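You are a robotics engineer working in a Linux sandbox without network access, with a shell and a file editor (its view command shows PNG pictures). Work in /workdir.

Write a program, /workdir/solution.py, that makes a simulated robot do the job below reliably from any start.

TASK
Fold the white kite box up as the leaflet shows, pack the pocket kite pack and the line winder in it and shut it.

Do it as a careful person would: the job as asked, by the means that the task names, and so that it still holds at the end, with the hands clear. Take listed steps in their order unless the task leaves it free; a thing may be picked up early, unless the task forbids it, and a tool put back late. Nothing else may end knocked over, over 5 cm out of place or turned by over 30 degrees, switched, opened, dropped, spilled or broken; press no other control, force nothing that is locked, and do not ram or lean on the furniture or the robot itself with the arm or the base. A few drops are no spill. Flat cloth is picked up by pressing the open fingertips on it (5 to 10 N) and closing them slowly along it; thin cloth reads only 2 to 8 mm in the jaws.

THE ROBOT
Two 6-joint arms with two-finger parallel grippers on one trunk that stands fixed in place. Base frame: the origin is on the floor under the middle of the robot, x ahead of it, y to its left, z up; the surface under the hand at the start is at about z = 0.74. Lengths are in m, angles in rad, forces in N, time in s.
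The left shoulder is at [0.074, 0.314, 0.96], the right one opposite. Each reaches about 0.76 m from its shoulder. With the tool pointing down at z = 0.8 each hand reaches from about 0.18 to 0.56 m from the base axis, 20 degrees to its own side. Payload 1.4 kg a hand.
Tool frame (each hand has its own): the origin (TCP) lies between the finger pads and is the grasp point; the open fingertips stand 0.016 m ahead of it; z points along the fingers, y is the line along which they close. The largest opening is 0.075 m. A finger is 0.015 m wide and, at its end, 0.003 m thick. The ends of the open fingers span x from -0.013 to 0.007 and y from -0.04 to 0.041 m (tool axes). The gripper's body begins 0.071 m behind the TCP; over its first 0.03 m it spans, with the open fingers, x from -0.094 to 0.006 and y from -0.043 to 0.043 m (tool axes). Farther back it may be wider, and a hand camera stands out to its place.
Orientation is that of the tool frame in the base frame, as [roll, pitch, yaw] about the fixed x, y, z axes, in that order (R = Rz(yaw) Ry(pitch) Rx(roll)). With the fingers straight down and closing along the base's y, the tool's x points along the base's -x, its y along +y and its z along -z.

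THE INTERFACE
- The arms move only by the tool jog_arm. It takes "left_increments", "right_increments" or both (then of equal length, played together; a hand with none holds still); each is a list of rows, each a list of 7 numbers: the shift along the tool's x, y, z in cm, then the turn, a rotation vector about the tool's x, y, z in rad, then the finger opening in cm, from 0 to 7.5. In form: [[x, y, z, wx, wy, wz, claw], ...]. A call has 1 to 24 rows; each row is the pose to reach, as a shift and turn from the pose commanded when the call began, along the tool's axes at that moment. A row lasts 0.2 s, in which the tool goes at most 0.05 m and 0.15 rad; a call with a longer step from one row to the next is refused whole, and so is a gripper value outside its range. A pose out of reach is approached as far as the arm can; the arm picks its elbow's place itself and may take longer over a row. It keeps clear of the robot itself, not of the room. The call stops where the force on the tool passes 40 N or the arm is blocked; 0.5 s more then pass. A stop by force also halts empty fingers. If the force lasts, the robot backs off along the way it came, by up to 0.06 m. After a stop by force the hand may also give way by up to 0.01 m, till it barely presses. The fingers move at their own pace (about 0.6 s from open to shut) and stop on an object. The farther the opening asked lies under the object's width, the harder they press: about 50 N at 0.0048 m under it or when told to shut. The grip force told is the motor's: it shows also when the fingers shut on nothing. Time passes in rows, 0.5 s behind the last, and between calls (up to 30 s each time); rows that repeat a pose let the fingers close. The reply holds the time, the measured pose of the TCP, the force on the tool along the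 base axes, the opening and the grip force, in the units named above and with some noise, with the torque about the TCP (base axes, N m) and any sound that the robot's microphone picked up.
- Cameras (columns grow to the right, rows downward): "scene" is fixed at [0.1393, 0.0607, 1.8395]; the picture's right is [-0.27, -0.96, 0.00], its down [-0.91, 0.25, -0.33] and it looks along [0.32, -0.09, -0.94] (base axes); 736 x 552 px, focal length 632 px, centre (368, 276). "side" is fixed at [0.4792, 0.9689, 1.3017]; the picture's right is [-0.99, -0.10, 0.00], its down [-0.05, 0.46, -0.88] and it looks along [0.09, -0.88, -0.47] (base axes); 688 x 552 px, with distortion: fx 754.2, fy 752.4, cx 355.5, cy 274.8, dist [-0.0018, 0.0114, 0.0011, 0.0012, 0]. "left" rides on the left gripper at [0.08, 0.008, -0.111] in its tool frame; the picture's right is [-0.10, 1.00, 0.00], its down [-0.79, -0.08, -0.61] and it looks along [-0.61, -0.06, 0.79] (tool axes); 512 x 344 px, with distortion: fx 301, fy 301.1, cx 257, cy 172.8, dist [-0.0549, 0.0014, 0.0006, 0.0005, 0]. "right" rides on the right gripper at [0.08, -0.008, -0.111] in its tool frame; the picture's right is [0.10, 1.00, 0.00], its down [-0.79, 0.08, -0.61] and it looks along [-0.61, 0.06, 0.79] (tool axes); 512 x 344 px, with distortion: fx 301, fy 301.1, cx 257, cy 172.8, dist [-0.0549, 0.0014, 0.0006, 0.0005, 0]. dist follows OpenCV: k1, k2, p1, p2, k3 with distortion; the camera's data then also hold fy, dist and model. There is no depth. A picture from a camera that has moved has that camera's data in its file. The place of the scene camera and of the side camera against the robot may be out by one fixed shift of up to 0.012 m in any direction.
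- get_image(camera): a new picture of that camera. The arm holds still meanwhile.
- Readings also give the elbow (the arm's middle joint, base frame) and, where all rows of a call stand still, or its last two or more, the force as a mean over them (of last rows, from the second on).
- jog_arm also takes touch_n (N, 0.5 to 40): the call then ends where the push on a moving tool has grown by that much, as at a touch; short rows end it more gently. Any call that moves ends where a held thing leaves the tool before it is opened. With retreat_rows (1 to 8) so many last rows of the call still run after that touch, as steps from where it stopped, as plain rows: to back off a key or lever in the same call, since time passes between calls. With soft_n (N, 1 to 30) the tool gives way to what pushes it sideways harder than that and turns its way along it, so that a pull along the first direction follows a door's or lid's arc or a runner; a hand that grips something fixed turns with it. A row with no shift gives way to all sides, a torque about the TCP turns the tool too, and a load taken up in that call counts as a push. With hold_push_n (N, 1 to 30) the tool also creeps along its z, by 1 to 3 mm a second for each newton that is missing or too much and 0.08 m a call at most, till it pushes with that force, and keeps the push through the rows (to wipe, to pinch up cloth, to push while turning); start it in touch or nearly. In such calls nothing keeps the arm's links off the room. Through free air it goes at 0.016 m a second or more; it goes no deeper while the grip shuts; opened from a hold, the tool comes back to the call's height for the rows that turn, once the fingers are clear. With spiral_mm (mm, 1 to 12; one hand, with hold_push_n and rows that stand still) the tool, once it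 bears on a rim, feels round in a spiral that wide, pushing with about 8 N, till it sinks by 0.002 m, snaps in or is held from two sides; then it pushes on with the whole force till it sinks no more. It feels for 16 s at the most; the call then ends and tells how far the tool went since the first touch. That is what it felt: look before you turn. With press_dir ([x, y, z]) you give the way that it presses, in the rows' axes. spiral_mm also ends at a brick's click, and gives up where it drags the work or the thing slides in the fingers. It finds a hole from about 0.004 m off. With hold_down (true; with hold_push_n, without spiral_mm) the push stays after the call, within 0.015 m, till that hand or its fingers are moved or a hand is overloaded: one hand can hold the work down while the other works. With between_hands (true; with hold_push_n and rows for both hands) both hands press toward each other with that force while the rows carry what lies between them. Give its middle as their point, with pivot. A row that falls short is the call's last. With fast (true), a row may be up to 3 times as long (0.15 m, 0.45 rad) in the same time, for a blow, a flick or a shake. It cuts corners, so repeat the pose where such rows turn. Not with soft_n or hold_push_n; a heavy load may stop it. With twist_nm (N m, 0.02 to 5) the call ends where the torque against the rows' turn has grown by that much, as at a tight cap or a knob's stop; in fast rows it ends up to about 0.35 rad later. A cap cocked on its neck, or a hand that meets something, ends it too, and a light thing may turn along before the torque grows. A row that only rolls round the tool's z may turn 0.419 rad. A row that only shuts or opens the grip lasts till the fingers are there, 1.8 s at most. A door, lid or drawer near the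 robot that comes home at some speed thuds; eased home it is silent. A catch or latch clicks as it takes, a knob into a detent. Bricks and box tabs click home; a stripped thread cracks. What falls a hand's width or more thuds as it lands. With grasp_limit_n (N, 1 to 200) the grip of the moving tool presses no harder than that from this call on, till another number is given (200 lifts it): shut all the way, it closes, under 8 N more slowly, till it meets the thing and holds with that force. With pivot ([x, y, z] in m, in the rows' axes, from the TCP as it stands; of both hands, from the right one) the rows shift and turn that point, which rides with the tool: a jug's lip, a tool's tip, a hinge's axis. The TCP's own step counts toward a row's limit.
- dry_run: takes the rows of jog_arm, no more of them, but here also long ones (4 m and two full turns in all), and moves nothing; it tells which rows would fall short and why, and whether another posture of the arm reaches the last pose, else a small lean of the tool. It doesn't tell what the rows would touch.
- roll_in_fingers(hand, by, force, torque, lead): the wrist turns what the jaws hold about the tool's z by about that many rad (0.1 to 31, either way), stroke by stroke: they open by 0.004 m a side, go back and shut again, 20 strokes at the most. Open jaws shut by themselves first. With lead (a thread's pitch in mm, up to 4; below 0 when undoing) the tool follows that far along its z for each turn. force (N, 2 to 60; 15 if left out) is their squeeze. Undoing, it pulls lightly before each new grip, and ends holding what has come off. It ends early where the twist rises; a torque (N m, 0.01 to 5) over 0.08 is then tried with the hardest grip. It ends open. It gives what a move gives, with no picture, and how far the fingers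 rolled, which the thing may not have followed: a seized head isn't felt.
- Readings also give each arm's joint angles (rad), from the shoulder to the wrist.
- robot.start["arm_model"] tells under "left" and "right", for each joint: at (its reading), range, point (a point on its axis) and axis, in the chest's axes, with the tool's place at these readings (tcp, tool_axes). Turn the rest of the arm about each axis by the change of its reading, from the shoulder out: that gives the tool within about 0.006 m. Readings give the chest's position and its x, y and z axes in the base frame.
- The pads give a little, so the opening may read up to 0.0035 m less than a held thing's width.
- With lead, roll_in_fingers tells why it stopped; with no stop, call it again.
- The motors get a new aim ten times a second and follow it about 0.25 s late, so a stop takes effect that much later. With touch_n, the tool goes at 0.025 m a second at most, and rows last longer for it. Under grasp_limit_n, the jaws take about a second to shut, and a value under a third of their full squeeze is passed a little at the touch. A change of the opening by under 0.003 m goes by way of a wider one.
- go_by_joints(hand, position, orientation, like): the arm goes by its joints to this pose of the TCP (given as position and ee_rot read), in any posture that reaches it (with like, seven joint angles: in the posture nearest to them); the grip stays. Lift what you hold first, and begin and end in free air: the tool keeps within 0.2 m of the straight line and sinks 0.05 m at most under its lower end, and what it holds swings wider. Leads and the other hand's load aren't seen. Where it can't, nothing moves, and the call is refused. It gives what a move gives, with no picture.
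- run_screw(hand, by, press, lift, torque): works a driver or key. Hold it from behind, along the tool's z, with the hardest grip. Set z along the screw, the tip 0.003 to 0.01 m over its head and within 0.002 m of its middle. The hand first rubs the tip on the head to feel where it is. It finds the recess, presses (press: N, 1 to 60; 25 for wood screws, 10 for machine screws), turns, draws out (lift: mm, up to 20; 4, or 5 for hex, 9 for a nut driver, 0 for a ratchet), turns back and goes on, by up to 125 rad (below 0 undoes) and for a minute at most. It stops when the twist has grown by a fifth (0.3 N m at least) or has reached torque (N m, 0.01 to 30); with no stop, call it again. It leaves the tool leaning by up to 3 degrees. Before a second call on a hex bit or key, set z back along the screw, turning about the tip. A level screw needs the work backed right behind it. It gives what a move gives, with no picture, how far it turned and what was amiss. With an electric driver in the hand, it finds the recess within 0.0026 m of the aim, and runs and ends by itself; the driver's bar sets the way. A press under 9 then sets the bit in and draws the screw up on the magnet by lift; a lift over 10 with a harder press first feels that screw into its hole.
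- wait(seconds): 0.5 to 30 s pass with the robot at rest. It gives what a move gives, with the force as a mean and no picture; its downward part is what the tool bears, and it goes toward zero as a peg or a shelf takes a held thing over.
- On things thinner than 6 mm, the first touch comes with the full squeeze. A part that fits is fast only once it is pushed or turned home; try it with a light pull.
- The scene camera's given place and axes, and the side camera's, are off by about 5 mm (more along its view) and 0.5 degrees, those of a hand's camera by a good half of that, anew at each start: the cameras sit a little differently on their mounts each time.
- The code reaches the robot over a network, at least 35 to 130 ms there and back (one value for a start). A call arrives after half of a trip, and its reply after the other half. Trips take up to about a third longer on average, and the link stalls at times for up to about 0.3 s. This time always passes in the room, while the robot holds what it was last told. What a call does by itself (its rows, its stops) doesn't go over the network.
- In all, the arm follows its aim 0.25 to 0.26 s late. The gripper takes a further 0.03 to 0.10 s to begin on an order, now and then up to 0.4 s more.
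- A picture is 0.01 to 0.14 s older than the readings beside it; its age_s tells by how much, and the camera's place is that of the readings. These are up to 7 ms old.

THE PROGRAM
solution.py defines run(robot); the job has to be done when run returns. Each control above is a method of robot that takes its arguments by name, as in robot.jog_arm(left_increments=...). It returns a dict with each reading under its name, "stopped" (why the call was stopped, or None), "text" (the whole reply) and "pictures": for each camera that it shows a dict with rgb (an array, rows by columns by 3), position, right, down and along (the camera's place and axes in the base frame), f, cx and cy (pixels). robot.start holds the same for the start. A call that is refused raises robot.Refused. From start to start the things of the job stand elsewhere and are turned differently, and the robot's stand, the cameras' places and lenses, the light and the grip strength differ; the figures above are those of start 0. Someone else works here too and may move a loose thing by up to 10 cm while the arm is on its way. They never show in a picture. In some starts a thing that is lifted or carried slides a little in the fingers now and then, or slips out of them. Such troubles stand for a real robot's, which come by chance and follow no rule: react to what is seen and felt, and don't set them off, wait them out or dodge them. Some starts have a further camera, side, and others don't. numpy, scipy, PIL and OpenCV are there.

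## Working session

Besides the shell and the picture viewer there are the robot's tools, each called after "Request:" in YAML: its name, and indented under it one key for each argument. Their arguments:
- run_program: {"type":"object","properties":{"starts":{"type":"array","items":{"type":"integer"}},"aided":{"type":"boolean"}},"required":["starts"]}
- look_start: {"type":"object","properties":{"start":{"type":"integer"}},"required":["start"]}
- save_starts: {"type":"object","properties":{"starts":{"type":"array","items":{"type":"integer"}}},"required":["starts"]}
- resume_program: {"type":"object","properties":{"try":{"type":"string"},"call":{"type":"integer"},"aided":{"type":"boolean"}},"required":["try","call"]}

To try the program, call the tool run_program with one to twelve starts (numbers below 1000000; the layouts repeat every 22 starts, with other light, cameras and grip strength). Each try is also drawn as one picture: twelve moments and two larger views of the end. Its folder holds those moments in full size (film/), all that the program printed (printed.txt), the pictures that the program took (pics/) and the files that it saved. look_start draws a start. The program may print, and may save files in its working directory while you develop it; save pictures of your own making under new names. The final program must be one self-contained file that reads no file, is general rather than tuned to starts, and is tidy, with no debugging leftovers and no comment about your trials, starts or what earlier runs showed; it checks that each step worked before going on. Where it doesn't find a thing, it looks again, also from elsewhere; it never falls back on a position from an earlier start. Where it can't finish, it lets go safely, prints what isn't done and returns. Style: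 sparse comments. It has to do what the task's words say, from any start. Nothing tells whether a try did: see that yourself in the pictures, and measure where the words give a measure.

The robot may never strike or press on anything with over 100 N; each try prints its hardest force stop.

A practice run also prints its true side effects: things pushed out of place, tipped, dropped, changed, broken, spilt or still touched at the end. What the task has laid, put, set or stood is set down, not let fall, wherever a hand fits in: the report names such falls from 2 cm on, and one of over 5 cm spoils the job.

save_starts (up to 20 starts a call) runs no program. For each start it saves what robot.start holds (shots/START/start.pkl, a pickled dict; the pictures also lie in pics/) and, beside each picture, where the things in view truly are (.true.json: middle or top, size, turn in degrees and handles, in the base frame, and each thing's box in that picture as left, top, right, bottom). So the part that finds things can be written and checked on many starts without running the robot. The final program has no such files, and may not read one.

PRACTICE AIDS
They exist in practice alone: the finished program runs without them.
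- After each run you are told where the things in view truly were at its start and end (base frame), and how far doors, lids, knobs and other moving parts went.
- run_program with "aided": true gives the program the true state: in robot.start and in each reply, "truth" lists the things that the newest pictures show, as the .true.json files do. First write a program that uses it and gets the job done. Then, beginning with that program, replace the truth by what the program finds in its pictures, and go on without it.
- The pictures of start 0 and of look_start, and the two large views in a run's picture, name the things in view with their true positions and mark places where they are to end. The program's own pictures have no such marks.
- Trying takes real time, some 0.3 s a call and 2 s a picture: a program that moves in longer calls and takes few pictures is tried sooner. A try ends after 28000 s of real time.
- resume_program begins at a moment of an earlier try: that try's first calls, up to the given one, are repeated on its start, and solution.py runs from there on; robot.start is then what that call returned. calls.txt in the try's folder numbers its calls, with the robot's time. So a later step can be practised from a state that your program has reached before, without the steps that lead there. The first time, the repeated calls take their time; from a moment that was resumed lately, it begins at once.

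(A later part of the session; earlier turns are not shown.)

```bash
cd /workdir && cat dev/h_fold.py
```

```text
def ray(angle):
    return vec(0, cosd(angle), sind(angle))


def placed(C, point, R, opening=None, force=(0, 0, 0), finger=0.0):
    """Step in frame C that puts a fingertip, `finger` along the tool's y, on the point."""
    lever = R @ vec(0, finger, 0)
    force = C[:3, :3] @ vec(*force)
    return Step(C @ pose(R, vec(*point) - lever), opening, force, np.cross(C[:3, :3] @ lever / 1000, force))


def tilted(elevation, flip, lean=0.0):
    """Hand that points at a crease from this elevation, its jaws across the crease; lean is toward +x."""
    return frame(-(ray(elevation) * cosd(lean) + EX * sind(lean)), flip * EX)


class Folder(Watcher):
    """The strokes that raise and fold panels."""

    def ease(self, arm, steps):
        """Least distance of a stroke from the joints' limits and from the robot's own body."""
        margin = min(arm.margin(step.T) for step in steps)
        if margin < 0:
            return margin
        balls = np.vstack([arm_balls(arm, step.T, 0)[12:] for step in steps])
        return min(margin, (room_clearance(balls) + 3) / 60)

    def pick(self, make, *choices, enough=0.3):
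        """The first choice that is easy to reach, else the easiest; make gives its arm and steps."""
        ease, _, choice = max((min(self.ease(*make(*c)), enough), -i, c) for i, c in enumerate(product(*choices)))
        if ease < 0:
            raise Trouble("a stroke is out of reach")
        return choice

    def best_flip(self, arm, make):
        return self.pick(lambda flip: (arm, make(flip)), (1, -1))[0]

    def scoop(self, arm, C, length, top=48.0, flips=(1, -1), lean=0.0, inset=9.0, press=17.0):
        """Raises a flat panel: one fingertip presses behind the crease while the other takes the panel's edge,
        rocks it up a little and comes back for a deeper hold."""
        wide = min(75.0, length + inset + 7)

        def step(flip, angle, span, opening, back, height=0.0, inner=press, outer=0.0):
            R = tilted(90 + angle, flip, lean)
            made = placed(C, (0, -back, HALF + height + 7.5 * abs(R[2, 0])), R, opening, (0, 0, -inner), flip * span / 2)
            made.wrench += placed(C, (0, 0, 0), R, 0, (0, 0, -outer), -flip * span / 2).wrench
            return made

        flip, = self.pick(lambda flip: (arm, [step(flip, a, 60, 0, inset) for a in (0, top)]), flips)
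        self.travel(arm, step(flip, -2.5, wide, wide, inset, 40).T, wide)
        self.move({arm: [step(flip, -2.5, wide, wide, inset, 9, 0)]})
        self.move({arm: [step(flip, -3, wide, wide, inset, 0, 0), step(flip, -3, wide, wide, inset, outer=3)]}, 28)
        for angle, back in ((22, inset), (top, 6), (top, 5)):
            if back < inset:
                self.move({arm: [step(flip, -3, wide, wide, back, outer=2)]})
            self.move({arm: [step(flip, -3, length + back - 1, 0, back, outer=2)]}, 25, rest=5, grasp_limit_n=14)
            span = arm.width
            held = span > length - 14
            if held:
                self.move({arm: [step(flip, a, span - a / 12, 0, back - a / 16) for a in np.linspace(0, angle, 4)[1:]]})
                held = arm.width > min(span, length) - 10
            if held and angle == top:
                self.note(self.robot.wait(seconds=3))
            self.move({arm: [step(flip, angle, wide, wide, 5, inner=0.6 * press)]}, 60)
            if held and angle == top:
                break
        self.move({arm: [step(flip, top, wide, wide, 5, 15, 0), step(flip, top, wide, wide, 0, 65, 0)]})
        return held

    def pinch_fold(self, arm, C, start, end, lean=0.0, radius=34.0):
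        """Pinches a raised panel and turns it about its crease."""
        def step(flip, angle, opening, radius=radius, push=0.0):
            return placed(C, radius * ray(angle), tilted(angle, flip, lean), opening, -push * ray(angle))

        first, free = max(start, 42), 0.68 * (end - 17)
        flip = self.best_flip(arm, lambda flip: [step(flip, a, 0) for a in np.linspace(first, end, 5)])
        self.travel(arm, step(flip, first, 55, radius + 50).T, 55)
        self.move({arm: [step(flip, first, 55)]}, 70)
        self.move({arm: [step(flip, first, 0)]}, rest=5, grasp_limit_n=35)
        if arm.width > 0.5:
            self.move({arm: [step(flip, a, 0, push=2) for a in np.linspace(first, end, 12)]}, 80)
            self.note(self.robot.wait(seconds=5))
            self.move({arm: [step(flip, a, 0) for a in np.linspace(end, free, 6)]}, 80)
        else:
            free = first
        self.move({arm: [step(flip, free, 40)]}, rest=2)
        self.move({arm: [step(flip, free, 40, radius + 55)]})

    def hold(self, arm, T, press=14.0):
        self.travel(arm, raised(T, 45), 0)
        self.move({arm: [Step(raised(T, 7))]})
        self.move({arm: [Step(T), Step(T, 0, -press * EZ)]}, 28)

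    def unhold(self, arm, height=70.0):
        T = arm.aim.T
        self.move({arm: [Step(T), Step(raised(T, height))]})

    def tip_up(self, arm, end=54.0):
        """Breaks the back wall's crease: one hand keeps that wall flat while the other tips the base up by the front wall."""
        mate, wall = self.other(arm), self.box.angle("front")
        C, hinge = self.box.crease("front", 45), self.box.crease("back", -30)

        def step(tip, opening=0, radius=34.0):
            angle = wall - tip / 10
            return placed(about(hinge[:3, 3], hinge[:3, 0], -tip) @ C, radius * ray(angle), tilted(angle, -1, -30), opening)

        self.hold(mate, placed(hinge, (0, 13, HALF + 2), tilted(43, 1)).T, 15)
        self.travel(arm, step(0, radius=88).T, 45)
        self.move({arm: [step(0, 45)]}, 70)
        self.move({arm: [step(0)]}, rest=5, grasp_limit_n=35)
        self.move({arm: [step(tip) for tip in np.linspace(0, end, 7)[1:]]}, 60)
        self.probe("tipped")
        self.note(self.robot.wait(seconds=3))
        self.move({arm: [step(tip) for tip in np.linspace(end, 26, 4)[1:]]}, 60)
        T = mate.aim.T
        self.move({mate: [Step(T), Step(backed(raised(T, 25), 50)), Step(backed(raised(T, 70), 110))]})
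        self.move({arm: [step(tip) for tip in (17, 8, 0)]}, 60)
        self.let_go(arm, 70, 110)

    def push_back_wall(self, arm, along, end, seconds):
        """One hand holds the base while the other gets under the lid and pushes the wall over; it ends alone."""
        C, mate = self.box.crease("back"), self.other(arm)

        def step(flip, radius, angle, elevation, push=0.0, down=0.0):
            return placed(C, radius * ray(angle) + 4 * ray(angle - 90) + along * np.interp(radius, (60, 190), (1, -0.3)) * EX,
                          tilted(elevation, flip), 0,
                          push * ray(angle + 90) - down * EZ)

        def steps(flip):
            under = ((225, 8, 40), (190, 7, 40), (190, 25, 40, 0.5), (175, 45, 40, 1), (140, 58, 40, 1), (90, 58, 38, 1.5))
            return ([step(flip, *row) for row in under] + [step(flip, 54, a, max(38, a - 45), 2.5) for a in (58, 75, 90, 105, 118)],
                    [step(flip, 52, a, 72 + (a - 120) / 4, 2.5, 3 + (a - 120) / 4) for a in np.linspace(120, end, 4)])

        flip = self.best_flip(arm, lambda flip: sum(steps(flip), []))
        first, second = steps(flip)
        self.travel(arm, first[0].T, 0)
        self.move({arm: first + second[:1]}, 70)
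        T = mate.aim.T
        self.move({mate: [Step(T), Step(raised(T, 20)), Step(backed(raised(T, 20), 70))]})
        self.move({mate: [Step(pose(None, 80 * C[:3, 1] * -1) @ mate.aim.T)]})
        self.move({arm: second}, 40)
        self.probe("pushed")
        self.note(self.robot.wait(seconds=seconds))
        self.move({arm: [step(flip, 56, a, a / 2 + 5) for a in np.linspace(end, 95, 5)] + [step(flip, 60, 70, 45), step(flip, 130, 55, 45)]}, 60)

    def slide(self, goal):
        """Takes the box by its raised front wall and slides it."""
        start, angle = self.box.T, self.box.angle("front")
        grip = inverse(start) @ self.box.crease("front")

        def step(T, along, flip, lean, opening=0, radius=33.0):
            return placed(T @ grip, along * EX + radius * ray(angle), tilted(angle, flip, lean), opening)

        def way(share, arm, *hold):
            return arm, [step(blend(start, goal, s), *hold) for s in np.linspace(0, share, 7)]

        share, arm, *hold = self.pick(way, (1, 0.7, 0.45), self.arms.values(), (35, -35), (1, -1), (0, 20, -20), enough=0.15)
        end = blend(start, goal, share)
        self.park(self.other(arm))
        self.travel(arm, step(start, *hold, radius=90).T, 45)
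        self.move({arm: [step(start, *hold, 45)]}, 70)
        self.move({arm: [step(start, *hold)]}, rest=5, grasp_limit_n=35)
        self.move({arm: way(share, arm, *hold)[1]}, 70, rest=2)
        self.box.T = end
        self.move({arm: [step(end, *hold, 30)]}, rest=3)
        self.move({arm: [step(end, *hold, 30, 95)]})
        return share == 1

    def fold_ear(self, arm, wall, side, end=152.0):
        """Pushes an ear round with the shut fingers, low down, so that the wall stays as it is."""
        toward, roll, swing = (1, 0, (-10, 0, 18)) if wall == "front" else (-1, -60, (15, -3, -38))
        hinge = vec(90 * side, -(56.5 + 15 * cosd(self.box.angle(wall))) * toward, 16)

        def step(angle, radius=36.0, gap=0.0, push=0.0):
            along, ahead = (vec(side * cosd(a), toward * sind(a), 0) for a in (angle, angle + 90))
            R = leaning(90 - side * (90 - np.interp(angle, (0, 60, 150), swing)), 50) @ turn(EZ, roll * side)
            gap += HALF + np.abs(ahead @ R) @ vec(7.5, 3, 0)
            return placed(self.box.T, hinge + radius * along - gap * ahead, R, 0, push * ahead)

        first = self.box.angle((wall + " ear", side))
        self.travel(arm, backed(step(first, 42, 20).T, 60), 0)
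        self.move({arm: [step(first, 42, 16)] + [step(a, push=1) for a in np.linspace(first + 10, end, 10)]}, 60)
        self.probe("ear")
        self.note(self.robot.wait(seconds=4))
        self.move({arm: [step(a) for a in np.linspace(end, 75, 6)] + [Step(backed(step(70).T, 60))]}, 80)

    def hold_base(self, arm, side):
        """Presses the base down near the side wall on this side."""
        self.hold(arm, placed(self.box.crease(("outer", side), -8), (0, -56, HALF + 3), tilted(74, side, 24 * side)).T)

    def stand_wall(self, arm, wall, side, end=92.0):
        """Pinches an ear that is folded in and draws its wall upright by it."""
        C, first = self.box.crease(wall), self.box.angle(wall)
        along, lean = (90 * side, 35) if wall == "back" else (-90 * side, -24)

        def step(angle, opening=0):
            point = along * EX + 18 * ray(angle) + 40 * ray(angle + 90)
            out = ray(angle + lean)
            return placed(C, point, frame(-out, ray(angle + lean + (90 if wall == "back" else -90))), opening)

        self.travel(arm, backed(step(first).T, 65), 28)
        self.move({arm: [step(first, 28)]}, 70)
        self.move({arm: [step(first)]}, rest=5, grasp_limit_n=35)
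        self.move({arm: [step(a) for a in np.linspace(first, end, 4)[1:]]}, 30, rest=2)

    def let_go(self, arm, opening=28, distance=70):
        T = arm.aim.T
        self.move({arm: [Step(T, opening)]}, rest=3)
        self.move({arm: [Step(backed(T, distance))]})

    def roll_side(self, arm, side):
        """Sweeps a side wall up; one finger rolls its inner wall over the ears while the other backs it."""
        C = self.box.crease(("outer", side), -6)

        def step(point, elevation, opening=0.0, lean=29.0, force=(0, 0, 0)):
            return placed(C, point, tilted(elevation, side, lean * side), opening, force, side * opening / 2)

        def face(outer, top, inner, radius):
            slope = outer + top + inner
            return 59 * ray(outer) + 6.8 * ray(outer + top) + radius * ray(slope) + 3 * ray(slope - 90), ray(slope + 90)

        def push(shape, force, *hand):
            point, normal = face(*shape)
            return step(point, *hand, force=force * normal)

        def span(shape, backing):
            point, gap = face(*shape)[0], vec(0, *backing) - face(*shape)[0]
            return step(point, heading(gap[1:]) + 90, np.linalg.norm(gap))

        self.travel(arm, step((0, 150, 22), 40, 0, 0).T, 0)
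        self.move({arm: [step((0, y, z), 40, 0, 0) for y, z in ((135, 6), (130, 2), (111, 2))]}, 40)
        self.move({arm: [push((10, 5, 20, 42), 1, 40, 0, 0), push((25, 8, 22, 34), 1, 42, 0, 5)]}, 60)
        self.move({arm: [Step(arm.aim.T, 64)]}, rest=4)
        self.move({arm: [push((48, 12, 24, 26), 1.5, 44, 64, 12), push((68, 18, 24, 18), 2, 46, 64, 20),
                         push((86, 30, 24, 13), 2.5, 50, 64), push((90, 58, 22, 13), 3, 53, 64)]}, 50)
        self.move({arm: [push((90, top, 22, 12), 4, 55, 60) for top in (75, 90, 105)]}, 20, rest=3)
        self.move({arm: [push((90, 98, 35, 24), 2.5, 56, 52)]}, 30)
        for shape, backing in (((90, 96, 50, 34), (4, 22)), ((90, 94, 62, 39), (2, 20))):
            self.move({arm: [span(shape, backing)]}, 30)
        clicks = self.clicks
        high, low = (step((0, -3.4, z), 90).T for z in (22, 9))
        for gap in (11, 10.3):
            self.move({arm: [Step(high, arm.width + 3)]}, 30)
            self.move({arm: [Step(high, 0)]}, rest=5, grasp_limit_n=45)
            self.move({arm: [Step(high, 0, -4 * EZ), Step(high, gap, -4 * EZ), Step(low, gap)]}, 20, rest=2)
            if self.clicks >= clicks + 2:
                break
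        self.move({arm: [Step(low, 26 if self.clicks > clicks else 52)]}, rest=3)
        self.move({arm: [Step(raised(low, 80))]})

    def press_top(self, arm, side, v, force=22.0):
        self.hold(arm, self.box.T @ pose(frame(-EZ, side * EX), (88 * side, v, 64)), force)
        self.probe("top")
        self.unhold(arm, 45)

    def drag_plan(self, goal):
        """Two points of the blank on which the hands can slide it as far toward the goal as possible."""
        spots = [(u, v) for u in (-190, -125, 125, 190) for v in (-30, 30)]
        spots += [(u, v) for u in (-60, 60) for v in (-88, 0, 88, 145, 200)] + [(0, 250)]
        now = self.box.T
        whole = abs(wrap(heading(goal[:3, 0]) - heading(now[:3, 0])))
        for share in min(1, 48 / max(whole, 1)) * vec(1, 0.7, 0.45, 0.25):
            stages = [blend(now, goal, s) for s in np.linspace(0, share, 5)]
            for T in stages[1:]:
                T[0, 3] -= max(0, Box(T).corners()[:, 0].max() - BACK_OF_ROOM + 12)
            choices = {}
            for arm in self.arms.values():
                choices[arm] = []
                for spot in spots:
                    track = [self.pointing(arm, apply(T, (*spot, 3))) for T in stages]
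                    if min(T[0, 3] for T in track) > 325 and min(arm.margin(T) for T in track[::2]) > 0.2:
                        choices[arm].append((track, spot))
            best = None
            for a, p in choices[self.arms["left"]]:
                for b, q in choices[self.arms["right"]]:
                    apart = min(A[1, 3] - B[1, 3] for A, B in zip(a, b))
                    score = min(np.hypot(p[0] - q[0], p[1] - q[1]), 300) + 0.3 * apart
                    if apart > 140 and (best is None or score > best[0]):
                        best = (score, dict(zip(self.arms.values(), (a, b))))
            if best:
                return best[1]
        raise Trouble("the hands find no hold to slide the blank")

    def pointing(self, arm, point):
        """Hand over a point of the table, leaning back toward its shoulder where the point is far."""
        out = vec(point[0] - arm.kin.points[0][0], point[1] - arm.kin.points[0][1], 0)
        lean = np.interp(np.linalg.norm(out), (420, 640), (0, 40))
        return pose(frame(unit(out) * sind(lean) - EZ * cosd(lean), -EX), point)

    def drag(self, tracks, press=7.0):
        """Slides what lies under the fingertips along their tracks."""
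        if any(ball_gap(arm_balls(arm, raised(track[0], 40), 0), arm_balls(self.other(arm), self.other(arm).aim.T, 0)) < 60
               for arm, track in tracks.items()):
            self.park()
        for arm, track in tracks.items():
            self.travel(arm, raised(track[0], 40), 0)
        self.move({arm: [Step(raised(track[0], 8))] for arm, track in tracks.items()})
        self.move({arm: [Step(track[0]), Step(track[0], 0, -press * EZ)] for arm, track in tracks.items()}, 28)
        self.move({arm: [Step(B, 0, press * (0.5 * unit(B[:3, 3] - A[:3, 3] + 0.01 * EX) - EZ)) for A, B in zip(track, track[1:])]
                   for arm, track in tracks.items()}, 55)
        self.move({arm: [Step(track[-1], 0, -0.5 * press * EZ), Step(raised(track[-1], 50))] for arm, track in tracks.items()})
```

```bash
cd /workdir && cat dev/i_pack.py dev/j_job.py
```

```text
class Packer(Folder):
    """Packs the things, folds the lid's flaps and shuts the box."""

    def grip(self, arm, T, opening=35, distance=70, force=45):
        self.travel(arm, backed(T, distance), opening)
        self.move({arm: [Step(T, opening)]}, 70)
        self.move({arm: [Step(T, 0)]}, rest=5, grasp_limit_n=force)

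    def nearer(self, T):
        return self.arms["left" if T[1, 3] > 0 else "right"]

    def handy(self, place, clear):
        """Whether a thing there is in easy reach and, if asked, out of the way of the folding."""
        reach = np.hypot(place[0] - 60, abs(place[1]) - 300)
        return reach < 480 and place[0] > 320 and abs(place[1]) > clear

    def set_aside(self, name, clear):
        """Slides a thing to a free and handy part of the table."""
        for _ in range(3):
            view = self.find(name)
            T = self.things[name]
            if self.handy(T[:3, 3], clear):
                return
            (wood,), grid = view.from_above([np.maximum(-view.card, 0) * (1 - view.red)], vec(450, 0, TABLE), (250, 720), 10)
            wood[np.linalg.norm(grid - T[:3, 3], axis=2) < 85] = 1
            room = cv2.distanceTransform((wood > 0.6).astype(np.uint8), cv2.DIST_L2, 3) * 10
            spots = [p for p, r in zip(grid.reshape(-1, 3), room.ravel())
                     if r > 65 and p[1] * T[1, 3] > 0 and p[0] > 350 and self.handy(p + 30 * EX, clear + 25)]
            if not spots:
                return
            top = raised(T, SIZES[name][2] / 2)[:3, 3]
            goal = min(spots, key=lambda p: np.linalg.norm(p - top))
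            arm, corner = self.nearer(T), vec(min(top[0], goal[0] + 60), goal[1], top[2])
            del self.things[name]
            points = np.vstack([np.linspace(top, corner, 5), np.linspace(corner, vec(*goal[:2], top[2]), 3)[1:]])
            self.drag({arm: [self.pointing(arm, p) for p in points]}, 6)
            self.clear_view()

    def take(self, arm, name):
        """Picks a thing up across its width; tells whether it is in the hand."""
        _, width, height = SIZES[name]

        def hand(T, flip):
            return pose(frame(-EZ, flip * T[:3, 0]), (*T[:2, 3], TABLE + height - 12))

        T = self.things[name]
        flip = self.best_flip(arm, lambda flip: [Step(hand(T, flip))])
        self.travel(arm, hand(T, flip) @ pose(None, (30, 0, -100)), 74)
        score, T = self.pin(self.shoot(arm.hand), name, T, 24)
        if score < 0.45:
            return False
        grasp = hand(T, flip)
        self.move({arm: [Step(raised(grasp, 45)), Step(raised(grasp, 18))]})
        self.move({arm: [Step(grasp)]}, 40)
        self.move({arm: [Step(grasp, 0)]}, rest=6, grasp_limit_n=40)
        if not width - 12 < arm.width < width + 4:
            self.let_go(arm, 74)
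            return False
        del self.things[name]
        self.carried = inverse(arm.pose) @ T
        self.move({arm: [Step(raised(grasp, 20)), Step(raised(grasp, 95))]})
        return True

    def put(self, arm, name, v, lean):
        """Sets the held thing down in the box, at v from its middle; tells whether it was still in the hand."""
        _, width, height = SIZES[name]

        def hand(v, rise, lean):
            rise += height - 9 + width / 2 * abs(sind(lean))
            return placed(self.box.T, (0, v, rise), tilted(90 + lean, -arm.side)).T

        way = [hand(v / 4, 85, max(lean, 8)), hand(v / 2, 42, (lean + max(lean, 4)) / 2), hand(v, 20, lean), hand(v, 0, lean)]
        self.travel(arm, way[0], speed=120)
        if arm.width < width - 14:
            return False
        view = self.shoot(arm.hand)
        view.T = hand(0, 0, 0) @ inverse(arm.pose) @ view.T
        score, T = self.pin(view, name, hand(0, 0, 0) @ self.carried, 30, True)
        slid = apply(inverse(hand(0, 0, 0)), T[:3, 3])[0] if score > 0.35 else 0
        self.probe(f"slid {slid:.0f} score {score:.2f}")
        way = [T @ pose(None, (-slid, 0, 0)) for T in way]
        self.move({arm: [Step(T) for T in way[:3]]}, 60)
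        self.move({arm: [Step(way[3]), Step(way[3], None, -2 * EZ)]}, 25)
        self.move({arm: [Step(way[3], arm.width + 9)]}, rest=4)
        self.move({arm: [Step(T) for T in way[2::-1]]}, 70)
        return True

    def on_tuck(self, arm, lid, fold, torque=0.0, pull=0.0):
        side, C = -arm.side, self.box.bent({"lid": lid}).crease("tuck", -34 * arm.side)
        step = placed(C, 25 * ray(fold), tilted(fold, side, 36 * side), 0, -pull * EZ)
        step.wrench[3:] += C[:3, 0] * (torque + 0.025 * pull * cosd(fold))
        return step

    def hold_tuck(self, arm):
        self.grip(arm, self.on_tuck(arm, self.box.angle("lid"), self.box.angle("tuck")).T, 40, 45, 55)

    def fold_tuck(self, arm, end=134.0):
        """Turns the pinched tuck flap over; the lid leans back so that the hand can follow."""
        first, free = self.box.angle("lid"), 0.68 * (end - 17)
        way = np.array([(first, self.box.angle("tuck"), 0, 0), (first, 20, 0.3, 2.5), (0, 50, 0.25, 2.5), (-25, 92, 0.18, 4), (-52, end, 0.2, 3.5)])
        for a, b in zip(way, way[1:]):
            self.move({arm: [self.on_tuck(arm, *row) for row in np.linspace(a, b, 5)[1:]]}, 60, rest=2)
            self.probe("fold")
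        self.note(self.robot.wait(seconds=4))
        self.move({arm: [self.on_tuck(arm, *row) for row in np.linspace(way[-1], (-35, free, 0, 0), 4)[1:]]}, 60)
        self.move({arm: [self.on_tuck(arm, *row) for row in np.linspace((-35, free, 0, 0), (12, free - 10, 0, -2.5), 7)[1:]]}, 60, rest=3)
        self.move({arm: [self.on_tuck(arm, -2, free - 5)]}, 60)
        self.let_go(arm, 34, 55)

    def push_round(self, arm, name, along, radius, end, hand, need, held=None):
        """Pushes a panel round its crease with the shut fingers, a little at a time, as hard as it takes.
        hand and need give the hand's turn and the force at an angle; the other hand may have pinched the lid at held."""
        mate, angle, extra, C = self.other(arm), self.box.angle(name), 0.0, self.box.crease(name, along)

        def crease():
            return C if held is None else mate.pose @ inverse(held) @ C

        def thickness(angle):
            return HALF + np.abs(ray(angle + 90) @ hand(angle)) @ vec(7.5, 3, 0)

        def step(angle, gap=0.0, push=0.0):
            point = radius * ray(angle) - (gap + thickness(angle)) * ray(angle + 90)
            return placed(crease(), point, hand(angle), 0, push * ray(angle + 86))

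        def play(steps, speed):
            paths = {arm: steps}
            if held is not None:
                back = [-0.9 * s.wrench[:3] for s in steps]
                paths[mate] = [Step(held, 0, f, np.cross(s.T[:3, 3] - held[:3, 3], f) / 1300) for s, f in zip(steps, back)]
            self.move(paths, speed, rest=1)

        near = step(angle, 15).T
        self.travel(arm, max(raised(near, 30), backed(near, 40), key=arm.margin), 0)
        play([step(angle, 10)], 70)
        for _ in range(12):
            goal = min(angle + min(22, 1400 / radius), end)
            play([step(a, 0, need(a) + extra) for a in ((angle + goal) / 2, goal)], 50)
            tip = apply(inverse(crease()), arm.pose[:3, 3])[1:]
            angle = goal + wrap(heading(tip) - goal) + np.degrees(thickness(goal) / np.linalg.norm(tip))
            extra = np.clip(extra + np.clip(0.003 * radius * (goal - angle), -2, 1.0), -1, 3)
            self.probe(f"goal {goal:.0f} got {angle:.0f} r {np.linalg.norm(tip):.0f} extra {extra:.1f}")
            if angle > end - 3:
                break
        self.note(self.robot.wait(seconds=3))
        free = 0.68 * (angle - 17) - min(14, 500 / radius)
        play([step(a) for a in np.linspace(angle, free, 6)] + [Step(backed(step(free, 4).T, 55))], 80)

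    def fold_wing(self, arm, end=151.0):
        side = -arm.side
        self.push_round(arm, ("wing", side), 166, 35, end, lambda a: tilted(np.interp(a, (0, 60, 150), (-7, 15, 50)), side, -30 * side),
                        lambda a: np.interp(a, (0, 35, 70, 150), (2, 4.5, 3, 3.8)), self.other(arm).aim.T)

    def lower_lid(self, arm, end=68.0):
        side = -arm.side
        self.push_round(arm, "lid", 36 * side, 92, end,
                        lambda a: tilted(np.interp(a, (0, 68), (-13, 8)), side, np.interp(a, (0, 50), (56, 25)) * side),
                        lambda a: np.interp(a, (-20, 15, 70), (1.5, 3, 2)))

    def hold_rim(self, arm):
        side = -arm.side
        self.hold(arm, placed(self.box.T, (90.5 * side, -22, 65), leaning(90 - 90 * side, 58)).T, 13)

    def shut(self, arm, fold=128.0, reach=29.0):
        """The jaws squeeze lid and tuck flap together over their crease and lower them till the flap is behind
        the front wall; one finger then presses the lid home."""
        side, C = -arm.side, self.box.crease("lid")

        def step(angle, elevation, opening, gap=0.0, press=0.0):
            R, ahead = tilted(elevation, side, 18 * side), ray(angle + 90)
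            gap += HALF + abs(ahead @ R[:, 0]) * 6
            return placed(C, (109.6 - reach) * ray(angle) - gap * ahead, R, opening, press * ahead, -side * opening / 2)

        def astride(angle, fold, press=0.0):
            return angle, angle - 90 + fold / 2, 2 * reach * cosd(fold / 2), 0, press

        def run(*rows, speed=40, **options):
            steps = [step(*row) for a, b in zip(rows, rows[1:]) for row in np.linspace(a, b, 6)[1:]]
            self.move({arm: steps}, speed, rest=2, **options)

        first, free = self.box.angle("lid"), self.box.angle("tuck")
        above = (first, max(astride(first, free)[1], -8), 64, 8, 0)
        self.travel(arm, backed(step(*above).T, 40), 64)
        self.move({arm: [step(*above)]}, 70)
        run(above, astride(first + 5, free), astride(first + 7, 95), astride(first + 7, fold), grasp_limit_n=40)
        self.probe("tuck")
        run(astride(first + 7, fold), astride(56, fold, 1))
        self.probe("over")
        run(astride(56, fold, 1), astride(76, fold, 1.5))
        self.probe("in")
        run(astride(76, fold, 1.5), (78, 8, 48, 0, 2), (88, 0, 64, 0, 2.5), speed=30)
        self.probe("down")
        self.move({arm: [step(91, 0, 64, press=8)]}, 25)
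        self.probe("pressed")
        self.note(self.robot.wait(seconds=6))
        self.move({arm: [step(90, 0, 64), Step(raised(step(90, 0, 64).T, 70))]}, 40)


ACROSS = pose(turn(EZ, 160), (425, 85, TABLE))
SQUARE = pose(turn(EZ, -90), (400, 0, TABLE))


class Job(Packer):
    """The leaflet's steps, each repeated till a look shows it done."""

    def __init__(self, robot):
        super().__init__(robot)
        self.left, self.right = self.arms.values()

    def attempts(self, done, what, count=4):
        for attempt in range(count):
            if done():
                return
            yield attempt
        if not done():
            raise Trouble(what)

    def expect(self, name, angle, low, high, busy=()):
        self.box = self.box.bent({name: angle})
        self.look({name: (low, high)}, busy)

    def near(self, goal, distance, angle):
        off = inverse(goal) @ self.box.T
        return np.linalg.norm(off[:2, 3]) < distance and abs(heading(off[:3, 0])) < angle

    def get_ready(self):
        for arm in self.arms.values():
            self.swing(arm, raised(arm.pose, 2))
        self.clear_view()
        self.find_box()
        self.calibrate(5)
        for name in SIZES:
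            self.set_aside(name, 335)
        for _ in self.attempts(lambda: self.near(ACROSS, 14, 5), "the blank does not slide into place", 12):
            self.drag(self.drag_plan(ACROSS))
            self.find_box()
        self.clear_view()
        self.calibrate(9)

    def raise_front(self):
        for _ in self.attempts(lambda: self.box.angle("front") > 14, "the front wall does not rise"):
            self.scoop(self.left, self.box.crease("front", 45), 58.8)
            self.expect("front", 22, 0, 60)
        for attempt in self.attempts(lambda: self.box.angle("front") > 84, "the front wall does not stand", 3):
            self.pinch_fold(self.left, self.box.crease("front", 30), self.box.angle("front"), 159 + 3 * attempt, -20)
            self.box = self.box.bent({"front": 89, ("front ear", 1): -14, ("front ear", -1): -14})
            self.look({"front": (10, 110)})

    def raise_back(self):
        for attempt in self.attempts(lambda: self.box.angle("back") > 80, "the back wall does not stand", 5):
            flat = self.box.angle("back") < 14
            if flat:
                self.tip_up(self.left)
            self.hold(self.left, self.box.T @ pose(frame((0, sind(22), -cosd(22)), EX), (30, -10, 3)))
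            if flat:
                self.expect("back", 24, 0, 50, [self.left])
            if self.box.angle("back") < 14:
                self.unhold(self.left)
            else:
                self.push_back_wall(self.right, 35, 156, 5)
                self.box = self.box.bent({("back ear", 1): -12, ("back ear", -1): -12})
                self.expect("back", 87, 15, 100)

    def square_up(self, distance=10, angle=4):
        for _ in self.attempts(lambda: self.near(SQUARE, distance, angle), "the box does not slide into place", 6):
            self.slide(SQUARE)
            self.look()

    def hand_at(self, side):
        return self.right if side > 0 else self.left

    def hold_floor(self, arm):
        self.hold(arm, self.box.T @ pose(leaning(90 + arm.side * 90, 70, -1), (-arm.side * 42, -5, 3)))

    def fold_ears(self):
        for side in (1, -1):
            arm, walls = self.hand_at(side), ("front", "back")

            def out():
                return [wall for wall in walls if self.box.angle((wall + " ear", side)) < 79]

            for attempt in self.attempts(lambda: not out(), "an ear does not stay in"):
                self.hold_floor(self.other(arm))
                for wall in out():
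                    self.fold_ear(arm, wall, side, 152 + 4 * attempt)
                    self.box = self.box.bent({(wall + " ear", side): 88})
                self.unhold(self.other(arm))
                self.look({**{wall: (65, 95) for wall in walls}, **{(wall + " ear", side): (-20, 108) for wall in walls}})

    def stand_walls(self):
        for side in (-1, 1):
            arm, low = self.hand_at(side), [wall for wall in ("front", "back") if self.box.angle(wall) < 85]
            if low:
                self.hold_floor(self.other(arm))
                for wall in low:
                    self.stand_wall(arm, wall, side, 93)
                    self.let_go(arm)
                    self.box = self.box.bent({wall: 87})
                self.unhold(self.other(arm))
                self.look({wall: (66, 96) for wall in low})

    def fold_side(self, side):
        arm, mate = self.hand_at(side), self.hand_at(-side)
        outer, top, inner = ((part, side) for part in ("outer", "top", "inner"))
        for _ in self.attempts(lambda: self.box.angle(inner) > 9, "an inner wall does not rise"):
            self.scoop(arm, self.box.crease(inner, -15), 56.4, 33, (side,), 22 * side)
            self.expect(inner, 15, 0, 45)
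        clicks = self.clicks
        self.hold_base(mate, -side)
        self.roll_side(arm, side)
        self.unhold(mate)
        self.box = self.box.bent({outer: 89.5, top: 83, inner: 96.5})
        self.look()
        for v in (-10, -30, 2):
            if self.clicks < clicks + 2:
                self.press_top(arm, side, v)
        if self.clicks < clicks + 2:
            raise Trouble("a side wall does not click home")

    def pack(self, name, v, lean):
        for _ in range(4):
            self.set_aside(name, 0)
            arm = self.nearer(self.things[name])
            if self.take(arm, name) and self.put(arm, name, v, lean):
                self.look()
                return
        raise Trouble(f"the {name} is not in the box")

    def fold_flaps(self):
        for arm in (self.right, self.left):
            name = ("wing", -arm.side)
            for attempt in self.attempts(lambda: self.box.angle(name) > 86, "a wing of the lid does not stay folded", 3):
                self.hold_tuck(self.other(arm))
                self.fold_wing(arm, 152 + 4 * attempt)
                self.let_go(self.other(arm), 34, 45)
                self.expect(name, 91, 0, 115)
        for _ in self.attempts(lambda: self.box.angle("tuck") > 55, "the tuck flap does not stay folded", 3):
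            self.hold_tuck(self.right)
            self.hold_rim(self.left)
            self.fold_tuck(self.right)
            self.unhold(self.left)
            self.box = self.box.bent({"tuck": 68, "lid": 0})
            self.look({"lid": (-25, 20), "tuck": (0, 100)})

    def close(self):
        for _ in self.attempts(lambda: self.box.angle("lid") > 28, "the lid does not come down", 3):
            self.hold_rim(self.left)
            self.lower_lid(self.right)
            self.unhold(self.left)
            self.expect("lid", 36, -10, 60)
        for _ in self.attempts(lambda: self.box.angle("lid") + self.box.angle("back") > 174, "the lid does not stay shut", 3):
            self.hold_rim(self.left)
            self.shut(self.right)
            self.unhold(self.left)
            self.box = self.box.bent({"tuck": 87})
            self.expect("lid", 91, 30, 96)

    def steps(self):
        return [("find and place the blank", self.get_ready),
                ("raise the front wall", self.raise_front),
                ("raise the back wall", self.raise_back),
                ("turn the box", self.square_up),
                ("fold the ears in", self.fold_ears),
                ("stand the long walls up", self.stand_walls),
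                ("fold the right side wall", lambda: self.fold_side(1)),
                ("fold the left side wall", lambda: self.fold_side(-1)),
                ("pack the kite pack", lambda: self.pack(PACK, 28, 16)),
                ("pack the line winder", lambda: self.pack(WINDER, -24, -6)),
                ("fold the lid's flaps", self.fold_flaps),
                ("shut the lid", self.close)]
```

```bash
cd /workdir && cat dev/f_sight.py dev/x_dev.py dev/t_geo.py dev/log.sh dev/mk.sh
```

```text
class Camera:
    """Where a camera is said to be (on its tool or in the room), and how far it truly is from there."""

    def __init__(self, data, arm):
        self.arm, self.error = arm, np.zeros(6)
        self.given = View(data).T if arm is None else inverse(arm.reading) @ View(data).T
        self.spread = np.repeat((0.5, 8) if arm is None else (0.3, 3.5), 3)

    @property
    def mount(self):
        return shifted(self.given, self.error)


class Watcher(Pilot):
    """Calibrates arms and cameras on the flat blank and keeps track of the box and the things."""

    def __init__(self, robot):
        super().__init__(robot)
        self.cameras = {name: Camera(data, self.arms.get(name)) for name, data in robot.start["pictures"].items()
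                        if name in ("scene", *HANDS)}
        self.sightings, self.places = [], []

    def shoot(self, name):
        camera, view = self.cameras[name], View(self.robot.get_image(camera=name)["pictures"][name])
        if camera.arm is None:
            view.joints, view.T = None, camera.mount
        else:
            view.joints = camera.arm.bent(camera.arm.kin.solve(view.T @ inverse(camera.given))[0])
            view.T = camera.arm.tool_at(view.joints) @ camera.mount
        for arm in self.arms.values():
            for hull in gripper_hulls(arm.width):
                view.hide(apply(arm.pose @ inverse(TIP), hull), 6)
            if arm is not camera.arm:
                for *middle, radius in arm_balls(arm, arm.pose, arm.width)[18:]:
                    view.hide(middle + 1.1 * radius * BALL)
        return view

    def clear_view(self):
        for arm in self.arms.values():
            self.travel(arm, pose(frame(-EZ, -EX), (230, 560 * arm.side, TABLE + 230)), 0)

    def facing(self, arm, target, azimuth, elevation, roll, distance, above=12.0):
        """Hand pose from which the hand's camera sees the target over the fingers."""
        R = leaning(azimuth, elevation) @ turn(EZ, roll)
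        return pose(R @ turn(EX, -above), target - distance * R[:, 2]) @ inverse(self.cameras[arm.hand].mount) @ TIP

    def spread_poses(self, arm, count):
        """Poses that show the blank and differ widely in their joint angles, in a handy order."""
        target = apply(self.box.T, (0, 50, 0))
        poses = [self.facing(arm, target, *c) for c in product(range(0, 360, 30), (48, 65, 85), range(0, 360, 40), (250, 330))]
        poses = [T for T in poses if arm.margin(T) > 0.2 and room_clearance(arm_balls(arm, T, 0)) > 55]
        joints = np.array([arm.joints_for(T) for T in poses])
        scaled = (joints - joints.mean(0)) / joints.std(0)
        chosen = [np.linalg.norm(scaled, axis=1).argmax()]
        while len(chosen) < count:
            chosen.append(np.linalg.norm(scaled[:, None] - scaled[chosen], axis=2).min(1).argmax())
        now = arm.joints
        while chosen:
            nearest = min(chosen, key=lambda i: np.abs(joints[i] - now).max())
            chosen.remove(nearest)
            now = joints[nearest]
            yield poses[nearest]

    def sight(self, name):
        """Notes where a camera is as seen from the flat blank."""
        view = self.shoot(name)
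        certainty = aim_camera(view, self.box)
        if certainty is not None:
            noise = np.diag(np.repeat((0.01, 0.1) if view.joints is None else (0.07, 0.35), 3) ** 2)
            weight = np.linalg.cholesky(np.linalg.inv(np.linalg.inv(certainty) + noise)).T
            self.sightings.append((name, view.joints, len(self.places) - 1, inverse(self.box.T) @ view.T, weight))
        return certainty is not None

    def calibrate(self, count):
        """Looks at the blank from many poses, then solves for the joints' and the cameras' errors."""
        self.places.append(self.box.T)
        self.sight("scene")
        for arm in self.arms.values():
            home = arm.aim.T
            for T in self.spread_poses(arm, count):
                self.travel(arm, T, 0)
                self.sight(arm.hand)
            self.travel(arm, home)
        self.solve()

    def solve(self):
        arms, cameras = list(self.arms.values()), list(self.cameras.values())
        spread = np.concatenate([(0.15, 0.15, 2.5, 6, 6, 1.5), np.full(12, 2.5)] + [c.spread for c in cameras]
                                + [(3, 30, 30)] * len(self.places))
        middle = pose(None, (0, 0, 919))

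        def take(x):
            trunk, *parts = x[:18 + 6 * len(cameras)].reshape(-1, 6)
            for arm, part in zip(arms, parts):
                arm.offsets, arm.trunk = np.radians(part), shifted(middle, trunk) @ inverse(middle) @ TRUNK
            for camera, part in zip(cameras, parts[2:]):
                camera.error = part.copy()
            return [shifted(T, np.r_[0, 0, d, 0]) for T, d in zip(self.places, x[18 + 6 * len(cameras):].reshape(-1, 3))]

        def misses(x):
            places, out = take(x), [x / spread]
            for name, q, place, seen, weight in self.sightings:
                camera = self.cameras[name]
                E = inverse(places[place] @ seen) @ (camera.mount if q is None else camera.arm.tool_at(q) @ camera.mount)
                out.append(weight @ np.r_[np.degrees(log_rot(E[:3, :3])), E[:3, 3]])
            return np.concatenate(out)

        self.result = least_squares(misses, np.zeros(len(spread)), loss="soft_l1", f_scale=2, x_scale=spread, ftol=1e-4)
        self.box.T = take(self.result.x)[-1]
        for arm in arms:
            arm.aim = Step(arm.pose, arm.aim.opening)

    def off_by(self, arm):
        """How far the fingertips truly are from where they are thought to be, as their camera sees the box."""
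        view, tip = self.shoot(arm.hand), arm.pose[:3, 3]
        thought = view.T
        loose = {name: 1.5 for name in NAMES[1:] if abs(self.box.angle(name)) > 3}
        agree, tried = fit([view], self.box, loose, (0.25, 3), (14, 8, 5, 3, 3))[2]
        return apply(view.T @ inverse(thought), tip) - tip, agree.sum(), tried.sum()

    def look(self, ranges={}, busy=()):
        """Brings the box up to date; hands that are not busy draw back to look at it."""
        self.park(*[arm for arm in self.arms.values() if arm not in busy])
        self.follow([self.shoot("scene")] + [self.shoot(arm.hand) for arm in self.arms.values() if arm not in busy], ranges)

    def follow(self, views, ranges):
        homes = [view.T for view in views]
        box, share = track(views, self.box, ranges)
        if share < 0.55:
            for view, home in zip(views, homes):
                view.T = home
            box, share = max((box, share), track(views, self.box, ranges, 120, 45), key=lambda found: found[1])
        if share < 0.3:
            raise Trouble("the box is not seen where it should be")
        self.box, self.share = box, share

    def find_box(self):
        for _ in range(3):
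            view = self.shoot("scene")
            box = find_blank(view)
            if box:
                self.box = fit([view], box, {"turn": 5, "shift": 20}, (0.01, 0.1), (8, 5, 3))[0]
                return
            self.clear_view()
        raise Trouble("the flat box is not found")

    def find(self, name):
        """Looks for a thing on the table: from above with the arms out of the way, then with the hands' cameras."""
        def views():
            yield self.shoot("scene")
            self.clear_view()
            yield self.shoot("scene")
            for arm, y in product(self.arms.values(), (200, 450)):
                self.travel(arm, pose(frame(-EZ, -EX), (330, y * arm.side, TABLE + 240)))
                yield self.shoot(arm.hand)

        for view in views():
            score, T = find_thing(view, name, vec(500, 0, TABLE + SIZES[name][2] / 2), (240, 720), 4, range(0, 360, 8))
            if score > 0.5:
                self.things[name] = self.pin(view, name, T)[1]
                return view
        raise Trouble(f"the {name} is not found")

    def pin(self, view, name, T, size=12, on_card=False):
        """Refines the pose of a thing that is about at T."""
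        yaws = heading(T[:3, 0]) + np.arange(-12, 12.1, 1.5)
        return find_thing(view, name, T[:3, 3], (size, size), 1.5, yaws, on_card)

import pickle, os, sys, time, copy, traceback, builtins
np.set_printoptions(precision=1,suppress=True,linewidth=160)
LOGF=open('log.txt','w')
def print(*a,**k):
    builtins.print(*a,**k,file=LOGF); LOGF.flush()
NCALL=[0]; OPT={'probe':(),'override':True,'stop':None}
LONG={'front wall':'front','back wall':'back','lid':'lid','tuck flap':'tuck'}
for _s,_n in ((1,'right'),(-1,'left')):
    for _k,_v in {'front ear':'front ear','back ear':'back ear','lid wing':'wing','outer wall':'outer','wall top':'top','inner wall':'inner'}.items(): LONG[f'{_n} {_k}']=(_v,_s)
TRUE={'T':None,'angles':{},'things':{},'fresh':set(),'tilt':0}; RAW=[]
def absorb(tr):
    for x in tr or []:
        n=x['name']
        if n=='white kite box': TRUE['T']=pose(turn(EZ,x['yaw']),(x['centre'][0]*1000,x['centre'][1]*1000,740)); TRUE['tilt']=x['tilt']; TRUE['fresh'].add('T')
        elif n[15:] in LONG: TRUE['angles'][LONG[n[15:]]]=x['now']; TRUE['fresh'].add(LONG[n[15:]])
        elif n in SIZES: TRUE['things'][n]=(1000*np.array(x['centre']),x['yaw'],x.get('tilt'))
class Counting:
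    def __init__(s,r): s.r=r; s.start=r.start; s.Refused=r.Refused; absorb(r.start.get('truth'))
    def __getattr__(s,n):
        def f(**k):
            NCALL[0]+=1; r=getattr(s.r,n)(**k)
            if n=='get_image': absorb(r.get('truth')); RAW[:]=[r['pictures'][k['camera']]]
            else: TRUE['fresh']=set()
            return r
        return f
_note=Rig.note
def note(self,reply):
    ex=[l[:110] for l in reply['text'].split('\n') if l and not l.startswith(('left_','right_','time','chest','stops so','left joints','right joints'))]
    if ex: print('  NOTE',NCALL[0],sys._getframe(3).f_code.co_name,*ex)
    return _note(self,reply)
Rig.note=note
def short(n): return n if isinstance(n,str) else ''.join(w[0] for w in n[0].split())+'+-'[n[1]<0]
LAST={}
def fmt(est=None):
    A=TRUE['angles']; T=TRUE['T']
    if T is None: return f"{est.T[:2,3].round().astype(int).tolist()} {heading(est.T[:3,0]):.0f} "+' '.join(f'{short(k)}={v:.0f}' for k,v in est.angles.items() if abs(v-LAST.get(k,0))>1.4 and not LAST.update({k:v})) if est else ''
    ch=[k for k in NAMES if k in TRUE['fresh'] and (abs(A[k]-LAST.get(k,0))>1.4 or est and abs(est.angle(k)-A[k])>2.5)]; LAST.update({k:A[k] for k in ch})
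    s=f"{T[:2,3].round().astype(int).tolist()} {heading(T[:3,0]):.0f}"+(f" tilt {TRUE['tilt']}" if TRUE['tilt']>1 else '')
    if est: s+=f" e{(est.T-T)[:2,3].round().astype(int).tolist()}{wrap(heading(est.T[:3,0])-heading(T[:3,0])):+.0f}"
    return s+' '+' '.join(f'{short(k)}={A[k]:.0f}'+(f'({est.angle(k)-A[k]:+.0f})' if est and abs(est.angle(k)-A[k])>1.5 else '') for k in ch)
def show(arm,B,tag=''):
    t=lambda T: (inverse(B)@T)[:3,3]
    print(tag,arm.hand[0],'tip',t(arm.pose),'aim',t(arm.aim.T),'F',B[:3,:3].T@arm.force,'w',round(arm.width,1))
def probe(self,tag):
    if not tag.startswith(tuple(OPT['probe'])):
        if tag.startswith('slid'): print('   ',tag)
        return
    snap(self,('scene','side'))
    print(NCALL[0],' ',tag,fmt())
    for a in self.arms.values():
        if a.aim.T[2,3]<900: show(a,self.box.T,'     ')
Pilot.probe=probe
_shoot=Watcher.shoot
def shoot(self,name):
    v=_shoot(self,name); d=dict(RAW[0]); d['rgb']=cv2.imencode('.jpg',np.asarray(d['rgb'],np.uint8),[1,96,cv2.IMWRITE_JPEG_SAMPLING_FACTOR,cv2.IMWRITE_JPEG_SAMPLING_FACTOR_444])[1]; v.raw=(d,v.T,cv2.imencode('.png',v.free.astype('u1'))[1]); return v
Watcher.shoot=shoot
_follow=Watcher.follow; LOOKS=open('looks.pkl','wb')
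def follow(self,views,ranges):
    prior=self.box; t=time.process_time()
    try: _follow(self,views,ranges)
    except Trouble as e:
        if not OPT['override']: raise
        self.share=0
    if TRUE['T'] is not None:
        pickle.dump((NCALL[0],[v.raw for v in views],(prior.T,prior.angles),ranges,copy.deepcopy(TRUE)),LOOKS); LOOKS.flush()
    print(NCALL[0],sys._getframe(2).f_code.co_name if sys._getframe(2).f_code.co_name!='expect' else sys._getframe(3).f_code.co_name,fmt(self.box),f'q{self.share:.2f}')
    if OPT['override'] and TRUE['T'] is not None:
        bad=[k for k in TRUE['fresh'] if k!='T' and abs(self.box.angle(k)-TRUE['angles'][k])>7]
        if 'T' in TRUE['fresh'] and (np.linalg.norm((self.box.T-TRUE['T'])[:2,3])>28 or abs(wrap(heading(self.box.T[:3,0])-heading(TRUE['T'][:3,0])))>7): self.box.T=TRUE['T']; bad.append('T')
        if bad: print('  TRACKFAIL',*map(short,bad)); self.box=self.box.bent({k:TRUE['angles'][k] for k in bad if k!='T'})
Watcher.follow=follow
def after(cls,name,f):
    old=getattr(cls,name)
    def new(self,*a,**k):
        r=old(self,*a,**k); f(self,r,*a); return r
    setattr(cls,name,new)
after(Watcher,'find_box',lambda s,r:print(NCALL[0],'blank',fmt(s.box)))
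after(Watcher,'solve',lambda s,r:print(NCALL[0],'cal',len(s.sightings),round(s.result.cost),fmt(s.box),s.result.x[:6]))
def chk(s,r,arm,*a):
    who=sys._getframe(2).f_code.co_name
    if who in OPT.get('align',()):
        d,ag,tr=s.off_by(arm); print(NCALL[0],'  off',who,arm.hand[0],s.box.T[:3,:3].T@d,ag,tr)
after(Pilot,'travel',chk)
def snap(s,cams):
    for c in cams:
        if c=='any': c='side' if 'side' in s.robot.start['pictures'] else 'scene'
        if c in s.robot.start['pictures']: s.robot.get_image(camera=c)
def film(s,r,paths,*a):
    fr=sys._getframe(2)
    while fr.f_code.co_name in ('play','run'): fr=fr.f_back
    if fr.f_code.co_name in OPT.get('film',()):
        n=NCALL[0]; snap(s,[next(iter(paths)).hand if c=='hand' else c for c in OPT.get('cams',('side',))]); B=inverse(s.box.T)
        print(n,f' {fr.f_code.co_name[:8]}:{fr.f_lineno}',fmt() if OPT.get('cams',1) else '',*[f"| {a.hand[0]} w{a.width:.1f} {apply(B,a.pose[:3,3]).round()} e{B[:3,:3]@(a.pose-a.aim.T)[:3,3]} F{(B[:3,:3]@a.force).round()}" for a in paths])
after(Rig,'move',film)
def tt(n): return (TRUE['things'][n][0].round().astype(int).tolist(),*TRUE['things'][n][1:]) if n in TRUE['things'] else ''
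after(Watcher,'find',lambda s,r,n:print(NCALL[0],'find',n[-4:],s.things[n][:2,3].round().astype(int).tolist(),round(heading(s.things[n][:3,0])),tt(n)))
after(Packer,'take',lambda s,r,a,n:print(NCALL[0],'take',r,round(a.width,1),tt(n)))
after(Job,'pack',lambda s,r,n,*a:print('    in box',*[(apply(inverse(TRUE['T']),p).round().astype(int).tolist(),round(wrap(y-heading(TRUE['T'][:3,0]))),t) for p,y,t in TRUE['things'].values()]))
def save(job,k):
    robot,job.robot=job.robot,None; reply,job.reply=job.reply,None; job.result=None
    def plain(o): return {n:(plain(v) if isinstance(v,(Arm,Camera,Box,Step,Kinematics)) else v) for n,v in o.__dict__.items() if n!='arm'}
    pickle.dump(dict(k=k,call=NCALL[0],start={n:v for n,v in robot.start.items() if n!='truth'} if not os.path.exists('start.pkl') else None,arms={h:{n:getattr(a,n) for n in ('offsets','trunk','lead','shift','command','wanted','reading','joints','width')} for h,a in job.arms.items()},
        aims={h:(a.aim.T,a.aim.opening,a.aim.wrench) for h,a in job.arms.items()},cams={n:c.error for n,c in job.cameras.items()},box=(job.box.T,job.box.angles),things=job.things,
        extra={n:v for n,v in job.__dict__.items() if n in('sightings','places','clicks','held','done')},true=TRUE),open(f'state{k}.pkl','wb'))
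    open('start.pkl','w'); job.robot,job.reply=robot,reply
def restore(robot):
    import glob
    here=1000*np.r_[robot.start['left_position'],robot.start['right_position']]; best=None
    for f in glob.glob('/workdir/runs/*/state*.pkl'):
        if int(f.split('/')[-2].split('_')[0])<63: continue
        d=pickle.load(open(f,'rb')); gap=np.abs(here-np.r_[d['arms']['left']['reading'][:3,3],d['arms']['right']['reading'][:3,3]]).sum()
        if best is None or gap<best[0]: best=(gap,f,d)
    gap,f,d=best; run=f.split('/')[-2]; print('restored',run,d['k'],round(gap,2)); OPT['k']=d['k']
    st=next(s for s in (pickle.load(open(f,'rb'))['start'] for f in sorted(glob.glob(f'/workdir/runs/{run}/state*.pkl'))) if s)
    robot=Counting(robot); robot.start=st; job=Job(robot); NCALL[0]=d['call']; TRUE.update(d['true'])
    for h,a in job.arms.items(): a.__dict__.update(d['arms'][h]); T,o,w=d['aims'][h]; a.aim=Step(T,o,w[:3],w[3:])
    for n,c in job.cameras.items(): c.error=d['cams'][n]
    job.box=Box(*d['box']); job.things=d['things']; job.__dict__.update(d['extra']); job.reply=None; return job
def go(job,last=99):
    first=OPT.get('k',0)
    try:
        for k,(what,step) in enumerate(job.steps()):
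            if first<=k<=last:
                step(); save(job,k+1); print(f'== state{k+1} at call {NCALL[0]}: {what} (cpu {time.process_time():.0f})')
        print('DONE')
    except Exception as e:
        print('FAILED',NCALL[0],repr(e),[f'{f.name}:{f.lineno}' for f in traceback.extract_tb(e.__traceback__)[1:]])
        snap(job,('scene','side'))
        print('   ',fmt())
exec(open('/workdir/dev/t_lib.py').read())
def short(n): return n if isinstance(n,str) else ''.join(w[0] for w in n[0].split())+'+-'[n[1]<0]
def gaps(b,T,w,skip=()):
    pts=skin(w); P=apply(T,pts); out=[(P[:,2].min()-740,'table',pts[P[:,2].argmin()])]
    for n,Tp,o in zip(NAMES,b.poses(),OUTLINES):
        if n in skip: continue
        p=apply(inverse(Tp),P); e=np.roll(o,-1,0)-o; d=p[:,None,:2]-o; d-=e*np.clip((d*e).sum(2)/(e*e).sum(1),0,1)[...,None]
        D=np.sqrt(np.where(inside(o,p),0,(d*d).sum(2).min(1))+p[:,2]**2)-HALF; out.append((D.min(),short(n),pts[D.argmin()]))
    return sorted(out,key=lambda r:r[0])
class Rob:
    start=st
    def wait(s,**k): return None
class Dry(Job):
    def __init__(s,b):
        super().__init__(Rob()); s.box=b; s.rec=[]
        for a in s.arms.values(): a.aim=Step(s.rest_pose(a),0)
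    def note(s,r): pass
    def probe(s,t): pass
    def travel(s,arm,T,opening=None,speed=0): s.move({arm:[Step(T,opening)]})
    def move(s,paths,*a,**k):
        for i in range(max(map(len,paths.values()))):
            for arm,p in paths.items():
                t=p[min(i,len(p)-1)]; arm.aim=Step(t.T,arm.aim.opening if t.opening is None else t.opening); arm.width=max(arm.aim.opening,3); s.rec.append((arm,arm.aim,s.other(arm).aim))
        return True
    def report(s,skip=(),near=12,only=None):
        for i,(arm,t,o) in enumerate(s.rec):
            if only is not None and i not in only: continue
            g=gaps(s.box,t.T,t.opening,skip); bg=ball_gap(arm_balls(arm,t.T,t.opening),arm_balls(s.other(arm),o.T,o.opening))
            print(i,arm.hand[0],apply(inverse(s.box.T),t.T[:3,3]).round(),f'm{arm.margin(t.T):.2f}',f'mate{bg:.0f}' if bg<70 else '',*[f'{n}:{d:.0f}@{p.round().astype(int).tolist()}' for d,n,p in g if d<near])
def mk(x,y,yaw,front=0,back=0,ears=(0,0,0,0),**k):
    b=box(x,y,yaw,front=front,back=back,**k); b.angles.update(dict(zip([('front ear',1),('back ear',1),('front ear',-1),('back ear',-1)],ears))); return b
#!/bin/bash
d=$(ls -d /workdir/runs/* | sort -t/ -k4 -n | tail -${2:-1}); for r in $d; do echo == $r; cut -c1-220 $r/log.txt | tail -${1:-40}; done
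#!/bin/bash
cd /workdir/dev; cat [a-w]_*.py > /dev/null; cat $(ls [a-s]_*.py) x_dev.py $1 > ../solution.py; python3 -m py_compile ../solution.py; date
```

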